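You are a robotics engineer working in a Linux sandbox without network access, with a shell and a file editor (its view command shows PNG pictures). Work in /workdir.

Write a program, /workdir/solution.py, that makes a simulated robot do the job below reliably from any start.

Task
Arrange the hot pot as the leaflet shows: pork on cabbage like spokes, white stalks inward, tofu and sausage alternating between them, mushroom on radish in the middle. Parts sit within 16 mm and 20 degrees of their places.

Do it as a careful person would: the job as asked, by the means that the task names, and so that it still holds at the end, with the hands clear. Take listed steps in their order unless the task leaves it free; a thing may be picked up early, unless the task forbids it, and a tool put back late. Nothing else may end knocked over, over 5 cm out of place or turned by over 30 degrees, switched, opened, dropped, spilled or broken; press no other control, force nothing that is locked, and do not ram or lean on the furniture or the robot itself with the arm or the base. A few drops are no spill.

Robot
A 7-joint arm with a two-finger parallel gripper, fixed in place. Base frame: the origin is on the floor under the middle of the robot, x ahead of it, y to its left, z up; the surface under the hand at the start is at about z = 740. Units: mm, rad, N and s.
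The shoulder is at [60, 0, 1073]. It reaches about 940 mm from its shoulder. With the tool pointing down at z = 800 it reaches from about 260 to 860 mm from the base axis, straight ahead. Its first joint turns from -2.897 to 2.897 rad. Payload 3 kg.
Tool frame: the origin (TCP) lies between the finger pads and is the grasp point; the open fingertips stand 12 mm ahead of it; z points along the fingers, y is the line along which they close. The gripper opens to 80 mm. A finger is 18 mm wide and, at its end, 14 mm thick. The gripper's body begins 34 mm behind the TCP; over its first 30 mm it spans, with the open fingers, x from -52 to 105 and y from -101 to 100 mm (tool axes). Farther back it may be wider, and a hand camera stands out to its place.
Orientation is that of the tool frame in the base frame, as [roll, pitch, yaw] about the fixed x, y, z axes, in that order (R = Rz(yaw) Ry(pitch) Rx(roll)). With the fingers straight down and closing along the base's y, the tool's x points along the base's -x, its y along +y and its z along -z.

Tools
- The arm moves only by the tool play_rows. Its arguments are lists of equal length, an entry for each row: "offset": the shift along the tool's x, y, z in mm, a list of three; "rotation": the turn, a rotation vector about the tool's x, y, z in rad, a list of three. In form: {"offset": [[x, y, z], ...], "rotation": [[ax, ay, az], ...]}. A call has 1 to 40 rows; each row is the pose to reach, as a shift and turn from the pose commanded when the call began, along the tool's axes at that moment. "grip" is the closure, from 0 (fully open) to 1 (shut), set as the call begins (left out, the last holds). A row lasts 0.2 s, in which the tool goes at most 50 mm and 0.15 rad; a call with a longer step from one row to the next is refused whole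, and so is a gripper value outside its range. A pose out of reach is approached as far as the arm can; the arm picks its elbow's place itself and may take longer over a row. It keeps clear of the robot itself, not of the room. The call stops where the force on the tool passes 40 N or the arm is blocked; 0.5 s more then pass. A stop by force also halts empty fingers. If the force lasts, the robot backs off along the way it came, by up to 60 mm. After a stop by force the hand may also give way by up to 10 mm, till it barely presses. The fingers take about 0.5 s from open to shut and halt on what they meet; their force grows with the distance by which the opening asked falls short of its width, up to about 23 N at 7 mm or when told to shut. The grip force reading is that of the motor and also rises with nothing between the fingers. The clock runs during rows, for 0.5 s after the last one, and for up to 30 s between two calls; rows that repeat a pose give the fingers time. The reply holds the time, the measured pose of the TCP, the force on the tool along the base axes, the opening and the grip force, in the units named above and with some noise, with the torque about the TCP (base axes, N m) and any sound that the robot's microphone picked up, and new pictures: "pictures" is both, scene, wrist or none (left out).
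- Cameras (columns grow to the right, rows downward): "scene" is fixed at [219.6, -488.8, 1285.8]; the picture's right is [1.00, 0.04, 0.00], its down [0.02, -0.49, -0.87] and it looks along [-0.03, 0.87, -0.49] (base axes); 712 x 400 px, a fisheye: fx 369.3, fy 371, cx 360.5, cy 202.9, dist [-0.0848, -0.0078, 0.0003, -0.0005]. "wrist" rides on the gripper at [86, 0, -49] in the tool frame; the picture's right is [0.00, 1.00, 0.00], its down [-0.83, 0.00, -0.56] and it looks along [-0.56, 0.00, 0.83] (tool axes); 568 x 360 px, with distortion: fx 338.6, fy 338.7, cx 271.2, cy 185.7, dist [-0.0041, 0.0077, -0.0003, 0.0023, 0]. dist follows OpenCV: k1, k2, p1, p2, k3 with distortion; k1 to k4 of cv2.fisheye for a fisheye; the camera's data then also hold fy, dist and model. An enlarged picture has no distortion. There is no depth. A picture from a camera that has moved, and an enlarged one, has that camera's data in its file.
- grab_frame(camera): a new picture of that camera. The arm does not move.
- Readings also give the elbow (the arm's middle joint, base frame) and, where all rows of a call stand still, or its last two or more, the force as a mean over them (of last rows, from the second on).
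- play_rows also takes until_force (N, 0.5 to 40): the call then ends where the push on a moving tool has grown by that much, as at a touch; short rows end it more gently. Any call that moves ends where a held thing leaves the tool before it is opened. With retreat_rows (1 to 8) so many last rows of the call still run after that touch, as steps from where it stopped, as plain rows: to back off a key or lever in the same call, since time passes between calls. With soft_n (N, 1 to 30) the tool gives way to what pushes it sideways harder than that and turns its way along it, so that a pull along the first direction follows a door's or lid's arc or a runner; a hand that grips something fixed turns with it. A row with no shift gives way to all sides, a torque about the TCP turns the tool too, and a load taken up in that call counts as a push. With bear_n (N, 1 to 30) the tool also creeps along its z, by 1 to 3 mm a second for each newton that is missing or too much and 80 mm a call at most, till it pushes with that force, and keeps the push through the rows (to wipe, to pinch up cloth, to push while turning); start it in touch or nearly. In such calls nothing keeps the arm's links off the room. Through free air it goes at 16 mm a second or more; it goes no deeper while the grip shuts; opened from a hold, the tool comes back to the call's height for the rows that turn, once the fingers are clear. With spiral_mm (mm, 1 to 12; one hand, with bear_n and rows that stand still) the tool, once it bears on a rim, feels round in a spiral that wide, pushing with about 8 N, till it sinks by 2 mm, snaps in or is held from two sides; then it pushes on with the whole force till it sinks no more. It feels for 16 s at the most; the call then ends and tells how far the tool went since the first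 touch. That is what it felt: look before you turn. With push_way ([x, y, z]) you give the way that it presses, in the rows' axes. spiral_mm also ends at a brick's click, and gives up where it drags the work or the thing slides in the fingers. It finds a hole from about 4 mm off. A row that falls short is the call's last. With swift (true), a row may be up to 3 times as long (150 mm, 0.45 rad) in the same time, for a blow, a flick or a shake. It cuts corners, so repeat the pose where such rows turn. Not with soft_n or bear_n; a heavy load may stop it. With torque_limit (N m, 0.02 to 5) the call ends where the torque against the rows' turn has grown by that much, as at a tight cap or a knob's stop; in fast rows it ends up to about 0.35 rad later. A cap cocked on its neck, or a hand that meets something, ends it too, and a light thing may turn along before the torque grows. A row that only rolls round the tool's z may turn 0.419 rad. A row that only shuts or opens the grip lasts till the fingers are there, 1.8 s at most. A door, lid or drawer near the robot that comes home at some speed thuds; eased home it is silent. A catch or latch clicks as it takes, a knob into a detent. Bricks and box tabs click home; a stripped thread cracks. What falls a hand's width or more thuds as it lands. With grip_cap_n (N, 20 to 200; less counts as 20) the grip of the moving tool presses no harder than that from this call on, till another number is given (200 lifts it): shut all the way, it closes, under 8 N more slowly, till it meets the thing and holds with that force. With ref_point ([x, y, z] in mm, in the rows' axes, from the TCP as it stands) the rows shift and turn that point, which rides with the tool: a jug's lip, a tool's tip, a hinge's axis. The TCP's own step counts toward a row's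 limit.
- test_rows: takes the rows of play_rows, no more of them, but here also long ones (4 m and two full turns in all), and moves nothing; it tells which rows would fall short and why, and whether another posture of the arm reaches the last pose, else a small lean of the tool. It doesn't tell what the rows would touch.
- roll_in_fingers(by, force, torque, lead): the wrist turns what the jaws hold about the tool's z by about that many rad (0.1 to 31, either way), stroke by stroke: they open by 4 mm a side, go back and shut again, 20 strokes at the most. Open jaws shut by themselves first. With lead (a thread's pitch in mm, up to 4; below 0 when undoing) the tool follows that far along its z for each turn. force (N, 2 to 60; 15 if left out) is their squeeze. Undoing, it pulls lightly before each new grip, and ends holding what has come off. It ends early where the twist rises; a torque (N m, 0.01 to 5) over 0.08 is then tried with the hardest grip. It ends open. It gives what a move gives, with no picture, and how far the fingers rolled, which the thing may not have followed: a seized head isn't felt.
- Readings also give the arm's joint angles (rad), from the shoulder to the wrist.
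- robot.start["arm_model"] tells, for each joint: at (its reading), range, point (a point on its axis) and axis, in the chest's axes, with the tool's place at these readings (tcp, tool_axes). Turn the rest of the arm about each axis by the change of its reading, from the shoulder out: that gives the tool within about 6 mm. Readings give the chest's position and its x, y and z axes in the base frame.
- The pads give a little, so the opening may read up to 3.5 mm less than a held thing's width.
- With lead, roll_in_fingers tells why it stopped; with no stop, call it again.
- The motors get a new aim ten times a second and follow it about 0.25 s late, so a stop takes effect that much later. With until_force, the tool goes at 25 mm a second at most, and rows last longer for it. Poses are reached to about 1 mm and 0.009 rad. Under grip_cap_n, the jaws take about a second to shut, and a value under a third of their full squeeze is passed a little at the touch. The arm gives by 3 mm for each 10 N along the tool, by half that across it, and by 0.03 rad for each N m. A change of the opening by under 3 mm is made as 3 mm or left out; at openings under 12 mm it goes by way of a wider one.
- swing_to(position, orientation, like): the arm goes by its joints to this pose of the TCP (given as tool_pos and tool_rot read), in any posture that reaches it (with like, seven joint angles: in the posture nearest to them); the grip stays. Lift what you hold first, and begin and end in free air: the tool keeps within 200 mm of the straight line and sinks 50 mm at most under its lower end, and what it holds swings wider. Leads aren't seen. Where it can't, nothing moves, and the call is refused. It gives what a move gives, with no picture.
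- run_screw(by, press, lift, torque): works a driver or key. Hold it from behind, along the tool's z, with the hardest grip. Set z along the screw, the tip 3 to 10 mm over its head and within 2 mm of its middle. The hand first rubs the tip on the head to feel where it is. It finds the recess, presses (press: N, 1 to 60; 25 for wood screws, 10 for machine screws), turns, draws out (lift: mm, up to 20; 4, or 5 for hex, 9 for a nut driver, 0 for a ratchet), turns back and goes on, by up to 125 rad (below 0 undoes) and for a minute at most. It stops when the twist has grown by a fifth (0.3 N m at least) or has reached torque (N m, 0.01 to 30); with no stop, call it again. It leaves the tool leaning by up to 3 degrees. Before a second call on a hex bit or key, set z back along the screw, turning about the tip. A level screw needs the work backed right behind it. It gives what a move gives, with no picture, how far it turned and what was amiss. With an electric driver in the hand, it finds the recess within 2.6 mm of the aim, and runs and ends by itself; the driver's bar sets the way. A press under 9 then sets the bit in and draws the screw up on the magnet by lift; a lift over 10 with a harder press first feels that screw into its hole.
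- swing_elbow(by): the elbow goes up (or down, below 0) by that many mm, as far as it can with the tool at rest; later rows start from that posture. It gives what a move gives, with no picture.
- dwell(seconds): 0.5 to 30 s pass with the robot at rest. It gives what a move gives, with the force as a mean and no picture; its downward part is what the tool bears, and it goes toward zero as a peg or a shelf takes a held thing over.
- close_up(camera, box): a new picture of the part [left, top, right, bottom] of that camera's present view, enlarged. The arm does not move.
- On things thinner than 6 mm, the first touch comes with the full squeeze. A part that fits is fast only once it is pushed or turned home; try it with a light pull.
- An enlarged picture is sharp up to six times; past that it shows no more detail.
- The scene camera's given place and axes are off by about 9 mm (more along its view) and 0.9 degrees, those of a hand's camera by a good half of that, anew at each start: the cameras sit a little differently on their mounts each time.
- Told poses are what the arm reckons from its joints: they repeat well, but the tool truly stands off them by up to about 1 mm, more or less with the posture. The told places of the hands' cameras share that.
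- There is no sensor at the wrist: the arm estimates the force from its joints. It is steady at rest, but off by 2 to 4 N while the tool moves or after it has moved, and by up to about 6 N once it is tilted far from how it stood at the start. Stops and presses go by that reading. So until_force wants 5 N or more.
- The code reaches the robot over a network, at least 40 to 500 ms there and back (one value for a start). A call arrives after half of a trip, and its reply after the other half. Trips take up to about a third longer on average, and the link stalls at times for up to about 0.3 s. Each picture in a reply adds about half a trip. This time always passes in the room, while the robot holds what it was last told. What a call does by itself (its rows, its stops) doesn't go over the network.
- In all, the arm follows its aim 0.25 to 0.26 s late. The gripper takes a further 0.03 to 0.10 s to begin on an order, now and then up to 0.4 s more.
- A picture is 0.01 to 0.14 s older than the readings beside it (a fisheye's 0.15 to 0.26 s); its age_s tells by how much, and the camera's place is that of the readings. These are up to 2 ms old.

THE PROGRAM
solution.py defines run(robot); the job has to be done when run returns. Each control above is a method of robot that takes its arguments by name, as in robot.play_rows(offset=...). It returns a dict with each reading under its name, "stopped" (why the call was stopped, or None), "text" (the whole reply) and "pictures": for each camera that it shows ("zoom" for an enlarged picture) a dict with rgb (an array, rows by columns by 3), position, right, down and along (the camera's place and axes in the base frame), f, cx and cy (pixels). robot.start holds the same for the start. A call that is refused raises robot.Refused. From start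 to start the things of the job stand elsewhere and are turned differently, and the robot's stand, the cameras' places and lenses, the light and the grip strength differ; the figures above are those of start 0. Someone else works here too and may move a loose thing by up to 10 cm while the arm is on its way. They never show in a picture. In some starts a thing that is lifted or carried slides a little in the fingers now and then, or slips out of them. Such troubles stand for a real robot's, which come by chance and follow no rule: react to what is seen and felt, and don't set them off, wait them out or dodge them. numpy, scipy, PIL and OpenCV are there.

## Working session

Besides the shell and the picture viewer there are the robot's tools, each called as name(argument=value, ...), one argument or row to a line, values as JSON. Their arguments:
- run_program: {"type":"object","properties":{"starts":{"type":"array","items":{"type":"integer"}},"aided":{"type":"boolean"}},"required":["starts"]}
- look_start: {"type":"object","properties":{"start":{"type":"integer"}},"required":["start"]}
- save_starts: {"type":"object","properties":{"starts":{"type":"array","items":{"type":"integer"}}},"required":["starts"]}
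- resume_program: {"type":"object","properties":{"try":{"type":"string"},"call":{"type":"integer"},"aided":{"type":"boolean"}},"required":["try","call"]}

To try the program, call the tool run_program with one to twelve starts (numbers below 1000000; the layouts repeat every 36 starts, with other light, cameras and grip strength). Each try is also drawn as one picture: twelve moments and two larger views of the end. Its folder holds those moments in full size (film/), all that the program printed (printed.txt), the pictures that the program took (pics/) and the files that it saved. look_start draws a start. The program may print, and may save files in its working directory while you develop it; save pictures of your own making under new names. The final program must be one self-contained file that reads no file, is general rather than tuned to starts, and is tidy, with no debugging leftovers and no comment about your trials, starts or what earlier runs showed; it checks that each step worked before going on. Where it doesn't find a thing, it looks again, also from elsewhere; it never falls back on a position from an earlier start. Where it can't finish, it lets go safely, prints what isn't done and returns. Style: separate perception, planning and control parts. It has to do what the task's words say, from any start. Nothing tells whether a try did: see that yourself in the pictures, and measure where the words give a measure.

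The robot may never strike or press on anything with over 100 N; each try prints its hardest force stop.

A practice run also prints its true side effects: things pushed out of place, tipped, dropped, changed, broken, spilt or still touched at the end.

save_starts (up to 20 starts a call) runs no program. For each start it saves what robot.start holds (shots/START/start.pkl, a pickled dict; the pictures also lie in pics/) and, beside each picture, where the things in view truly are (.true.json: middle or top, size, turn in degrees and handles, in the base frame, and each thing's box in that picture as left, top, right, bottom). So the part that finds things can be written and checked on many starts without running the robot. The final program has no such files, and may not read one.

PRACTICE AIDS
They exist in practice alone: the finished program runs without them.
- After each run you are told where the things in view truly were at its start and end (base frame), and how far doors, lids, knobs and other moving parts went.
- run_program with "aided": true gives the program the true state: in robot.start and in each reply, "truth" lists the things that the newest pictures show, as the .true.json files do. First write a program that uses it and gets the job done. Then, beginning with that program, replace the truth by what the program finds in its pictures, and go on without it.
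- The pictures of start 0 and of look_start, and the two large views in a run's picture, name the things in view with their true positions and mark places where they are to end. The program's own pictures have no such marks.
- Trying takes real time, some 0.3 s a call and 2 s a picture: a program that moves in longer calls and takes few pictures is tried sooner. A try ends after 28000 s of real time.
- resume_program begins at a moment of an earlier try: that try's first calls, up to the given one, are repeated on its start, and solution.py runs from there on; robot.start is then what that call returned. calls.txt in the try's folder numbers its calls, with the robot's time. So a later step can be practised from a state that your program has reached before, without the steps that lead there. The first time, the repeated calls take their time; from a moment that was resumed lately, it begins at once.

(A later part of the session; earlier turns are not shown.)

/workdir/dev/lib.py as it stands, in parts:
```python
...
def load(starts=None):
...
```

```bash
cd /workdir; grep -v -e elbow -e confirm runs/011_start1/log.txt | cut -c1-170 | sed -n 2,150p
```

```text
  35.9 SEARCH ['pork']
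  68.2   look [11, 12]
  76.4   look [13, 14]
  85.2   look [15, 16]
  96.0   look [17, 18] ~cab(30,549,758 y163 t20 q1.02)d5
 104.8   look [19, 20]
 113.8   look [21, 22] +por(695,91,758 y42 t0 q0.82)
 113.8 FILL radish in the middle try 0 call 63 cpu 48
 127.9   look [23, 24] *rad(314,651,761 y105 t0 q1.03)d1
 127.9   move g [0. 0. 6.] op 72 lean 0/0 tw -0.1/-1.8 to [419.7 355.6 756. ] r 699
 135.6   feel short 0.7 [0.5 0.3 0.2] F [0.5, 0.4, -0.8] grip 72.0 0.1 q3 -0.1
 136.5   fingers 54.0 -> 54.9 3.1N
 145.7   feel short 0.7 [ 0.4 -0.3 -0.5] F [0.2, 0.5, -0.8] grip 54.9 2.9 q3 -0.4
 146.7   fingers 62.5 -> 62.7 0.0N
 154.3   look [27, 28] *rad(419,356,755 y-17 t0 q1.08)d1
 154.3 FILL cabbage at 0 degrees try 0 call 89 cpu 51
 161.9   look [29, 30] *cab(240,572,760 y112 t0 q1.02)d2
 161.9   move g [0. 0. 7.] op 58 lean 0/0 tw -0.1/-2.2 to [481.  293.8 755. ] r 600
 172.1   feel short 0.6 [ 0.2 -0.4  0.4] F [2.1, 1.3, -1.2] grip 57.7 0.1 q3 -0.0
 173.1   fingers 36.5 -> 37.5 7.4N
 183.8   feel short 0.5 [-0.3 -0.1 -0.3] F [0.8, 1.2, -1.4] grip 37.5 8.1 q3 -0.5
 184.8   fingers 48.5 -> 48.4 0.0N
 193.8   look [33, 34] *cab(480,293,754 y-45 t0 q1.04)d1
 193.8 FILL cabbage at 60 degrees try 0 call 117 cpu 57
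 202.5   look [35, 36] *cab(132,538,760 y42 t0 q1.11)d1
 202.5   move g [0. 0. 7.] op 58 lean 0/0 tw -1.5/-1.2 to [503.8 377.8 755. ] r 543
 210.2   feel short 1.1 [-1.   0.2 -0.4] F [1.1, 2.3, -1.1] grip 58.0 0.1 q3 -0.1
 211.2   fingers 36.5 -> 37.5 6.0N
 219.3   feel short 1.2 [-0.1  1.  -0.7] F [1.3, -0.2, -0.8] grip 37.5 5.7 q3 -0.2
 220.3   fingers 48.5 -> 48.7 0.0N
 226.2   look [39, 40] *cab(504,379,754 y15 t0 q1.00)d0
 226.2 FILL cabbage at 120 degrees try 0 call 142 cpu 62
 235.7   look [41, 42] *cab(131,623,760 y45 t0 q1.10)d2
 235.7   move g [0. 0. 7.] op 58 lean 0/0 tw -1.5/-0.3 to [442.6 439.6 755. ] r 627
 243.3   feel short 0.4 [ 0.4 -0.   0.1] F [1.4, 1.6, -0.3] grip 57.7 0.1 q3 -0.1
 244.3   fingers 36.5 -> 37.8 5.0N
 252.9   feel short 0.6 [-0.1  0.   0.4] F [-1.2, 0.2, -1.2] grip 37.8 4.0 q3 -0.1
 254.6   fingers 48.5 -> 49.0 0.1N
 260.6   look [45, 46] *cab(442,440,754 y75 t0 q1.05)d1
 260.6 FILL cabbage at 180 degrees try 0 call 167 cpu 66
 267.3   look [47, 48] *cab(151,437,760 y-7 t21 q1.08)d2
 267.3   move g [9. 0. 7.] op 58 lean 21/0 tw -2.2/0.6 to [358.5 417.4 755. ] r 445
 277.2   feel short 0.9 [-0.2 -0.8 -0.3] F [3.5, 3.1, -1.6] grip 58.0 0.1 q3 -0.6
 278.2   fingers 36.5 -> 38.6 8.7N
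 289.1   feel short 0.7 [-0.1  0.2  0.6] F [0.9, 1.1, 1.9] grip 38.6 8.9 q3 0.2
 290.2   fingers 48.5 -> 48.7 0.0N
 296.3   look [51, 52] *cab(357,417,754 y135 t0 q0.97)d1
 296.3 FILL cabbage at 240 degrees try 0 call 193 cpu 69
 304.5   look [53, 54] *cab(29,548,759 y162 t20 q1.09)d1
 304.5   move g [0. 0. 9.] op 58 lean 20/0 tw 0.4/1.7 to [335.6 333.4 755. ] r 547
 311.5   feel short 0.8 [-0.3 -0.4 -0.6] F [1.4, 2.9, -0.6] grip 57.7 0.0 q3 0.2
 312.5   fingers 36.5 -> 38.1 5.3N
 321.8   feel short 0.9 [ 0.4 -0.8  0. ] F [1.1, 1.4, -1.5] grip 38.1 5.1 q3 0.3
 322.7   fingers 48.5 -> 49.0 0.0N
 331.1   look [57, 58] *cab(335,332,754 y-166 t0 q1.02)d2
 331.1 FILL cabbage at 300 degrees try 0 call 221 cpu 72
 340.9   look [59, 60] *cab(145,743,758 y173 t15 q1.09)d3
 340.9   test_rows no: row 6, 7, 8 (row 6: joint 7 at its end (1 is at the shoulder); short by 1.0 mm and 0.593 rad; another posture of the arm reaches the last pose)
 340.9   test_rows no: row 7, 8, 9, 10 (row 7: joint 7 at its end (1 is at the shoulder); short by 15.0 mm and 0.768 rad; another posture of the arm reaches the last pose
 340.9   test_rows no: row 6, 7, 8 (row 6: joint 7 at its end (1 is at the shoulder); short by 1.0 mm and 0.628 rad; another posture of the arm reaches the last pose)
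 340.9   test_rows no: row 7, 8, 9, 10 (row 7: joint 7 at its end (1 is at the shoulder); short by 16.0 mm and 0.82 rad; another posture of the arm reaches the last pose)
 340.9   test_rows no: row 6, 7, 8 (row 6: joint 7 at its end (1 is at the shoulder); short by 1.0 mm and 0.663 rad; another posture of the arm reaches the last pose)
 340.9   test_rows no: row 7, 8, 9, 10 (row 7: joint 2, 7 at its end (1 is at the shoulder); short by 17.0 mm and 0.855 rad; another posture of the arm reaches the last p
 340.9   test_rows no: row 6, 7, 8 (row 6: joint 7 at its end (1 is at the shoulder); short by 1.0 mm and 0.611 rad; another posture of the arm reaches the last pose)
 340.9   test_rows no: row 7, 8, 9, 10 (row 7: joint 7 at its end (1 is at the shoulder); short by 15.0 mm and 0.75 rad; another posture of the arm reaches the last pose)
 340.9   no move cab(145,743,758 y173 t15 q1.09) play 7.5 0.2
 340.9 FILL cabbage at 300 degrees try 1 call 237 cpu 73
 348.6   look [61, 62] *cab(145,743,758 y173 t15 q1.08)d1
 348.6   move g [-9.   0.3  9. ] op 58 lean 12/5 tw -2.4/-0.2 to [396.  272.5 756.5] r 749
 358.1   feel short 0.5 [-0.   0.4 -0. ] F [1.1, 1.9, -0.1] grip 58.0 0.0 q3 -0.2
 359.8   fingers 36.5 -> 37.2 5.2N
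 368.4   feel short 0.7 [ 0.3  0.6 -0.2] F [0.3, 0.6, -0.2] grip 37.2 3.8 q3 -0.0
 369.3   fingers 48.5 -> 48.2 0.1N
 375.3   look [65, 66] *cab(394,274,754 y-105 t0 q1.01)d3
 375.3 FILL sausage at 90 degrees try 0 call 263 cpu 77
 384.0   look [67, 68] ~sau(819,155,762 y127 t0 q0.87)d10 *sau(804,227,750 y-104 t0 q0.93)d1
 384.0   move g [ 0.2 -0.3  9.5] op 48 lean 8/9 tw 0.8/0.8 to [489.2 424.9 757.4] r 777
 396.6   feel short 0.7 [-0.  -0.6  0.3] F [0.3, 1.6, -0.8] grip 47.9 0.1 q3 -0.2
 397.5   fingers 31.5 -> 32.2 6.1N
 401.6   STOPPED stopped in row 14: the held thing left the tool; the commanded pose is now the measured one [0.7, 0.4, -1.5]
 405.3   feel short 0.7 [-0.4  0.5  0.2] F [0.7, 0.4, -1.5] grip 29.7 27.5 q3 -0.1
 406.5   fingers 38.9 -> 38.6 0.0N
 412.6   look [71, 72] *sau(488,426,756 y-11 t0 q1.01)d2
 412.6 FILL sausage at 210 degrees try 0 call 288 cpu 83
 422.9   look [73, 74] *sau(820,154,762 y72 t0 q0.89)d0
 422.9   move g [-0.3  0.2  9.5] op 48 lean 8/10 tw -1.8/-0.5 to [325.  380.9 757.4] r 775
 435.2   feel short 1.2 [ 0.3 -0.9 -0.7] F [-0.5, 3.0, -2.3] grip 47.9 0.0 q3 -0.4
 436.2   fingers 31.5 -> 32.2 5.5N
 445.8   feel short 0.9 [0.2 0.1 0.8] F [0.5, 2.1, -0.1] grip 32.2 5.1 q3 0.0
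 446.8   fingers 38.9 -> 39.2 0.0N
 452.8   look [77, 78] *sau(323,381,756 y22 t0 q0.92)d3
 452.8 FILL sausage at 330 degrees try 0 call 314 cpu 88
 459.9   look [79, 80] *sau(709,265,755 y-96 t26 q0.88)d1
 459.9   move g [ 0.6 -0.4 11.1] op 48 lean 9/17 tw 2.3/-1.0 to [444.3 259.8 757.4] r 704
 474.4   feel short 1.3 [-0.2  1.3 -0. ] F [1.0, 0.8, -1.9] grip 47.9 0.0 q3 -0.0
 475.6   fingers 31.5 -> 32.5 6.5N
 475.6   STOPPED stopped in row 4: the held thing left the tool; the commanded pose is now the measured one [-0.5, 0.6, -0.5]
 476.9 SETBACK lay the sausage did not come along
 477.9   fingers 38.9 -> 38.6 0.0N
 478.7 FILL sausage at 330 degrees try 1 call 331 cpu 93
 484.8   look [82, 83] *sau(706,274,755 y-65 t22 q0.99)d63
 484.8   move g [-0.2 -0.6 14.2] op 48 lean 11/14 tw 2.1/-1.1 to [445.4 259.8 757.9] r 706
 497.9   feel short 0.7 [-0.6 -0.  -0.2] F [0.3, 2.4, -0.9] grip 47.9 0.1 q3 -0.0
 498.7   fingers 31.5 -> 30.5 30.7N
 498.7   STOPPED stopped in row 1: the held thing left the tool; the commanded pose is now the measured one [0.0, 2.4, -0.9]
 499.1 SETBACK follow the arm did not get there (stopped in row 1: the held thing left the tool; the commanded pose is now the measured one)
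 500.1   fingers 38.9 -> 39.5 0.0N
 501.5 FILL sausage at 330 degrees try 2 call 346 cpu 97
 507.2   look [85, 86] *sau(707,272,755 y-139 t23 q0.93)d2
 507.2   move g [ 0.3 -0.1  9.5] op 48 lean 16/10 tw 0.7/-1.1 to [444.3 260.3 757.5] r 705
 517.4   feel short 1.3 [-0.1  1.1 -0.7] F [0.3, 0.5, -1.3] grip 47.6 0.1 q3 -0.2
 518.4   fingers 31.5 -> 32.8 4.8N
 526.7   feel short 0.5 [ 0.4 -0.2 -0. ] F [0.4, 1.5, -1.8] grip 32.8 4.9 q3 -0.5
 527.7   fingers 38.9 -> 38.9 0.1N
 535.6   look [89, 90] *sau(442,259,756 y148 t0 q0.98)d3
 535.6 FILL tofu at 30 degrees try 0 call 372 cpu 104
 543.7   look [91, 92] *tof(604,215,764 y-81 t0 q0.83)d0
 543.7   move g [-0.3  0.  10.5] op 47 lean 8/9 tw -1.0/-0.1 to [515.5 329.8 759.4] r 585
 552.2   feel short 0.7 [ 0.5  0.2 -0.5] F [1.5, 1.0, -1.5] grip 46.8 0.0 q3 -0.5
 553.2   fingers 30.5 -> 32.2 8.6N
 560.8   feel short 1.0 [ 0.7  0.4 -0.1] F [0.2, 1.7, -0.3] grip 31.9 7.5 q3 -0.3
 561.7   fingers 37.7 -> 37.8 0.1N
 568.2   look [95, 96] *tof(515,331,758 y-15 t0 q0.83)d2
 568.2 FILL tofu at 150 degrees try 0 call 397 cpu 111
 577.0   look [97, 98] *tof(679,153,764 y52 t0 q1.05)d0
 577.0   move g [ 0.   0.3 10.5] op 47 lean 8/9 tw -0.1/1.7 to [394.5 451.5 759.4] r 638
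 584.3   feel short 0.6 [-0.3  0.1 -0.4] F [0.9, 1.3, -2.3] grip 46.8 0.1 q3 -0.4
 585.3   fingers 30.5 -> 32.5 9.3N
 585.3   STOPPED stopped in row 4: the held thing left the tool; the commanded pose is now the measured one [1.2, 0.9, -0.7]
 586.8 SETBACK lay the tofu did not come along
 587.8   fingers 37.7 -> 37.8 0.0N
 588.8 FILL tofu at 150 degrees try 1 call 413 cpu 113
 594.8   look [100, 101] *tof(680,152,764 y-132 t0 q1.04)d54
 594.8   move g [-0.  -0.3 10.5] op 47 lean 8/9 tw -0.2/1.7 to [394.4 451.3 759.4] r 638
 603.7   feel short 1.0 [-0.5  0.4 -0.8] F [-0.2, 2.6, -1.8] grip 46.8 0.0 q3 -0.4
 604.7   fingers 30.5 -> 32.5 8.7N
 615.3   feel short 1.1 [-0.4  1.   0.3] F [1.0, 0.9, -1.4] grip 31.9 7.4 q3 0.3
 616.3   fingers 37.7 -> 37.8 0.1N
 622.7   look [104, 105] *tof(391,452,758 y-164 t0 q1.08)d3
 622.7 FILL tofu at 270 degrees try 0 call 440 cpu 118
 631.7   look [106, 107] *tof(801,92,759 y-116 t36 q1.02)d1
 631.7   test_rows no: row 6, 7, 8 (row 6: joint 7 at its end (1 is at the shoulder); short by 3.0 mm and 1.065 rad; another posture of the arm reaches the last pose)
 631.7   test_rows no: row 7, 8, 9, 10 (row 7: joint 7 at its end (1 is at the shoulder); short by 26.0 mm and 1.344 rad; another posture of the arm reaches the last pose
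 631.7   test_rows no: row 6, 7, 8 (row 6: joint 7 at its end (1 is at the shoulder); short by 3.0 mm and 1.239 rad; another posture of the arm reaches the last pose)
 631.7   test_rows no: row 7, 8, 9, 10 (row 7: joint 7 at its end (1 is at the shoulder); short by 29.0 mm and 1.449 rad; another posture of the arm reaches the last pose
 631.7   test_rows no: row 8 (row 8: joint 6 at its end (1 is at the shoulder); short by 10.0 mm and 0.0 rad; another posture of the arm reaches the last pose)
 631.7   move g [-0.  -1.2 12.9] op 47 lean 6/25 tw -1.4/-0.8 to [343.5 276.9 761.4] r 752
 640.5   feel short 0.8 [ 0.1 -0.7 -0.5] F [0.7, 0.2, 0.2] grip 46.8 0.1 q3 -0.4
 642.1   fingers 30.5 -> 31.6 5.2N
```

View /workdir/dev/m.png

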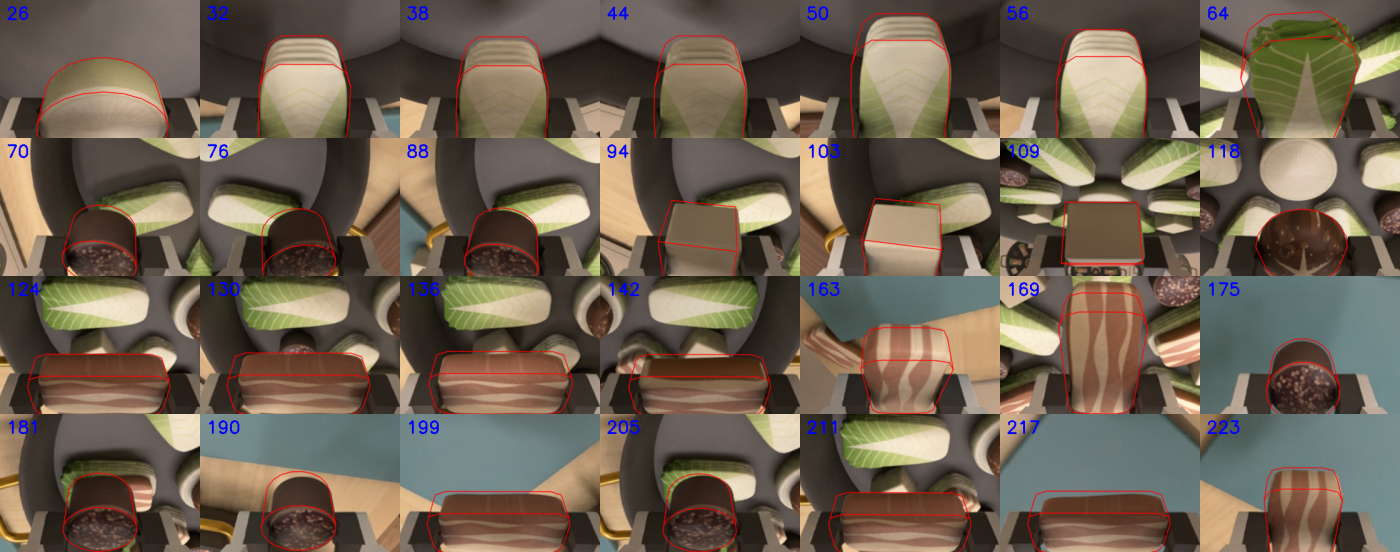

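View /workdir/runs/011_start3/film.png

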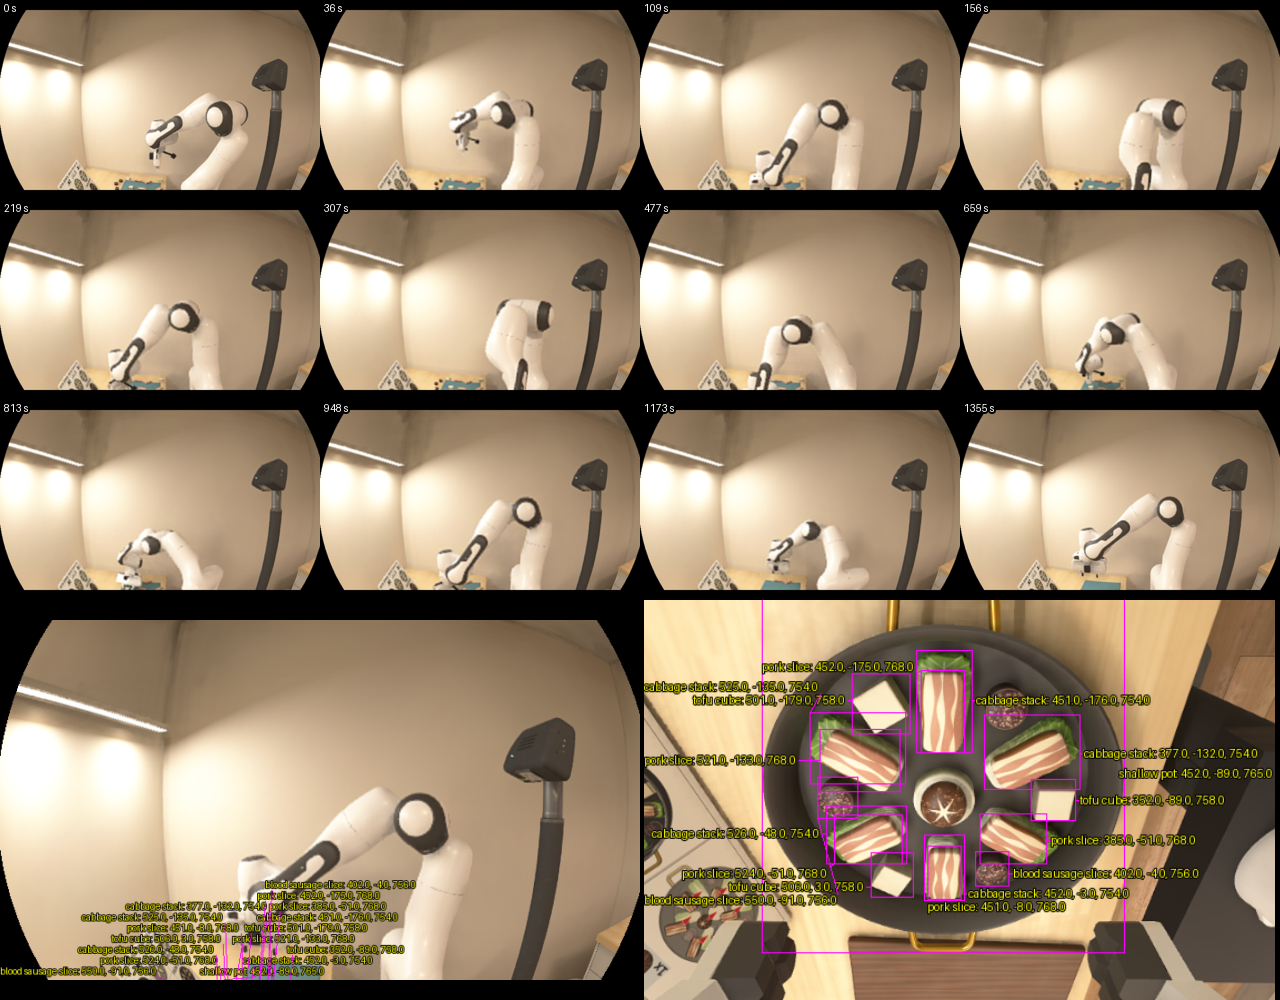

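```bash
cd /workdir; cat runs/011_start3/printed.txt | cut -c1-600 | head -30; python3 - <<'E'
import json,glob
f=sorted(glob.glob('shots/*/pics/*true.json')+glob.glob('shots/*/*true.json'))[0];print(f)
d=json.load(open(f));print(type(d), (d.keys() if isinstance(d,dict) else len(d)))
for t in (d if isinstance(d,list) else d.get('things',[]))[:20]: print(str(t)[:230])
E
```

```text
Trying again: the fingers met something at the cabbage.
Trying again: the cabbage did not come along.
Trying again: the mushroom did not come along.
Trying again: the arm did not get there (stopped in row 1: the held thing left the tool; the commanded pose is now the measured one).
Trying again: the pork slipped out.
Trying again: the pork did not come along.
Trying again: the arm did not get there (stopped in row 1: the held thing left the tool; the commanded pose is now the measured one).
Trying again: the arm did not get there (stopped in row 1: the held thing left the tool; the commanded pose is now the measured one).
The hot pot is arranged.
shots/0/pics/000_scene.true.json
<class 'dict'> dict_keys(['time_s', 'things'])
{'name': 'shallow pot', 'centre': [607.0, -99.0, 765.0], 'size': [365.0, 300.0, 51.0], 'yaw': -90.0, 'tilt': 0, 'foot_top_z': [740.0, 791.0], 'box': [481, 265, 645, 444]}
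{'name': 'cabbage stack', 'centre': [443.0, 361.0, 755.0], 'size': [78.0, 42.0, 16.0], 'yaw': 7.0, 'tilt': 20, 'foot_top_z': [740.0, 770.0], 'box': [440, 219, 469, 229]}
{'name': 'pork slice', 'centre': [431.0, -374.0, 758.0], 'size': [62.0, 33.0, 12.0], 'yaw': 26.0, 'tilt': 0, 'foot_top_z': [752.0, 764.0], 'box': [482, 467, 535, 506]}
{'name': 'tofu cube', 'centre': [625.0, -350.0, 764.0], 'size': [32.0, 32.0, 24.0], 'yaw': -84.0, 'tilt': 0, 'foot_top_z': [752.0, 776.0], 'box': [585, 422, 625, 459]}
{'name': 'cabbage stack', 'centre': [447.0, 224.0, 760.0], 'size': [78.0, 42.0, 16.0], 'yaw': 171.0, 'tilt': 0, 'foot_top_z': [752.0, 768.0], 'box': [450, 244, 481, 260]}
{'name': 'pork slice', 'centre': [466.0, -432.0, 758.0], 'size': [62.0, 33.0, 12.0], 'yaw': 4.0, 'tilt': 0, 'foot_top_z': [752.0, 764.0], 'box': [502, 488, 562, 526]}
{'name': 'tofu cube', 'centre': [629.0, -424.0, 764.0], 'size': [32.0, 32.0, 24.0], 'yaw': -85.0, 'tilt': 0, 'foot_top_z': [752.0, 776.0], 'box': [588, 448, 635, 491]}
{'name': 'cabbage stack', 'centre': [489.0, 157.0, 760.0], 'size': [78.0, 42.0, 16.0], 'yaw': 2.0, 'tilt': 0, 'foot_top_z': [752.0, 768.0], 'box': [471, 260, 505, 278]}
{'name': 'pork slice', 'centre': [487.0, -521.0, 758.0], 'size': [62.0, 33.0, 12.0], 'yaw': 93.0, 'tilt': 0, 'foot_top_z': [752.0, 764.0], 'box': [529, 521, 563, 541]}
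{'name': 'tofu cube', 'centre': [588.0, -515.0, 764.0], 'size': [32.0, 32.0, 24.0], 'yaw': -6.0, 'tilt': 0, 'foot_top_z': [752.0, 776.0], 'box': [586, 501, 605, 514]}
{'name': 'cabbage stack', 'centre': [536.0, 314.0, 760.0], 'size': [78.0, 42.0, 16.0], 'yaw': 80.0, 'tilt': 0, 'foot_top_z': [752.0, 768.0], 'box': [481, 222, 497, 242]}
{'name': 'pork slice', 'centre': [566.0, -354.0, 758.0], 'size': [62.0, 33.0, 12.0], 'yaw': 94.0, 'tilt': 0, 'foot_top_z': [752.0, 764.0], 'box': [551, 427, 606, 481]}
{'name': 'blood sausage slice', 'centre': [779.0, -418.0, 750.0], 'size': [33.0, 33.0, 20.0], 'yaw': -78.0, 'tilt': 0, 'foot_top_z': [740.0, 760.0], 'box': [639, 419, 673, 459]}
{'name': 'cabbage stack', 'centre': [593.0, 240.0, 760.0], 'size': [78.0, 42.0, 16.0], 'yaw': 4.0, 'tilt': 0, 'foot_top_z': [752.0, 768.0], 'box': [501, 240, 532, 255]}
{'name': 'pork slice', 'centre': [560.0, -427.0, 758.0], 'size': [62.0, 33.0, 12.0], 'yaw': 5.0, 'tilt': 0, 'foot_top_z': [752.0, 764.0], 'box': [552, 464, 609, 508]}
{'name': 'cabbage stack', 'centre': [599.0, 166.0, 760.0], 'size': [78.0, 42.0, 16.0], 'yaw': 6.0, 'tilt': 0, 'foot_top_z': [752.0, 768.0], 'box': [512, 256, 544, 274]}
```

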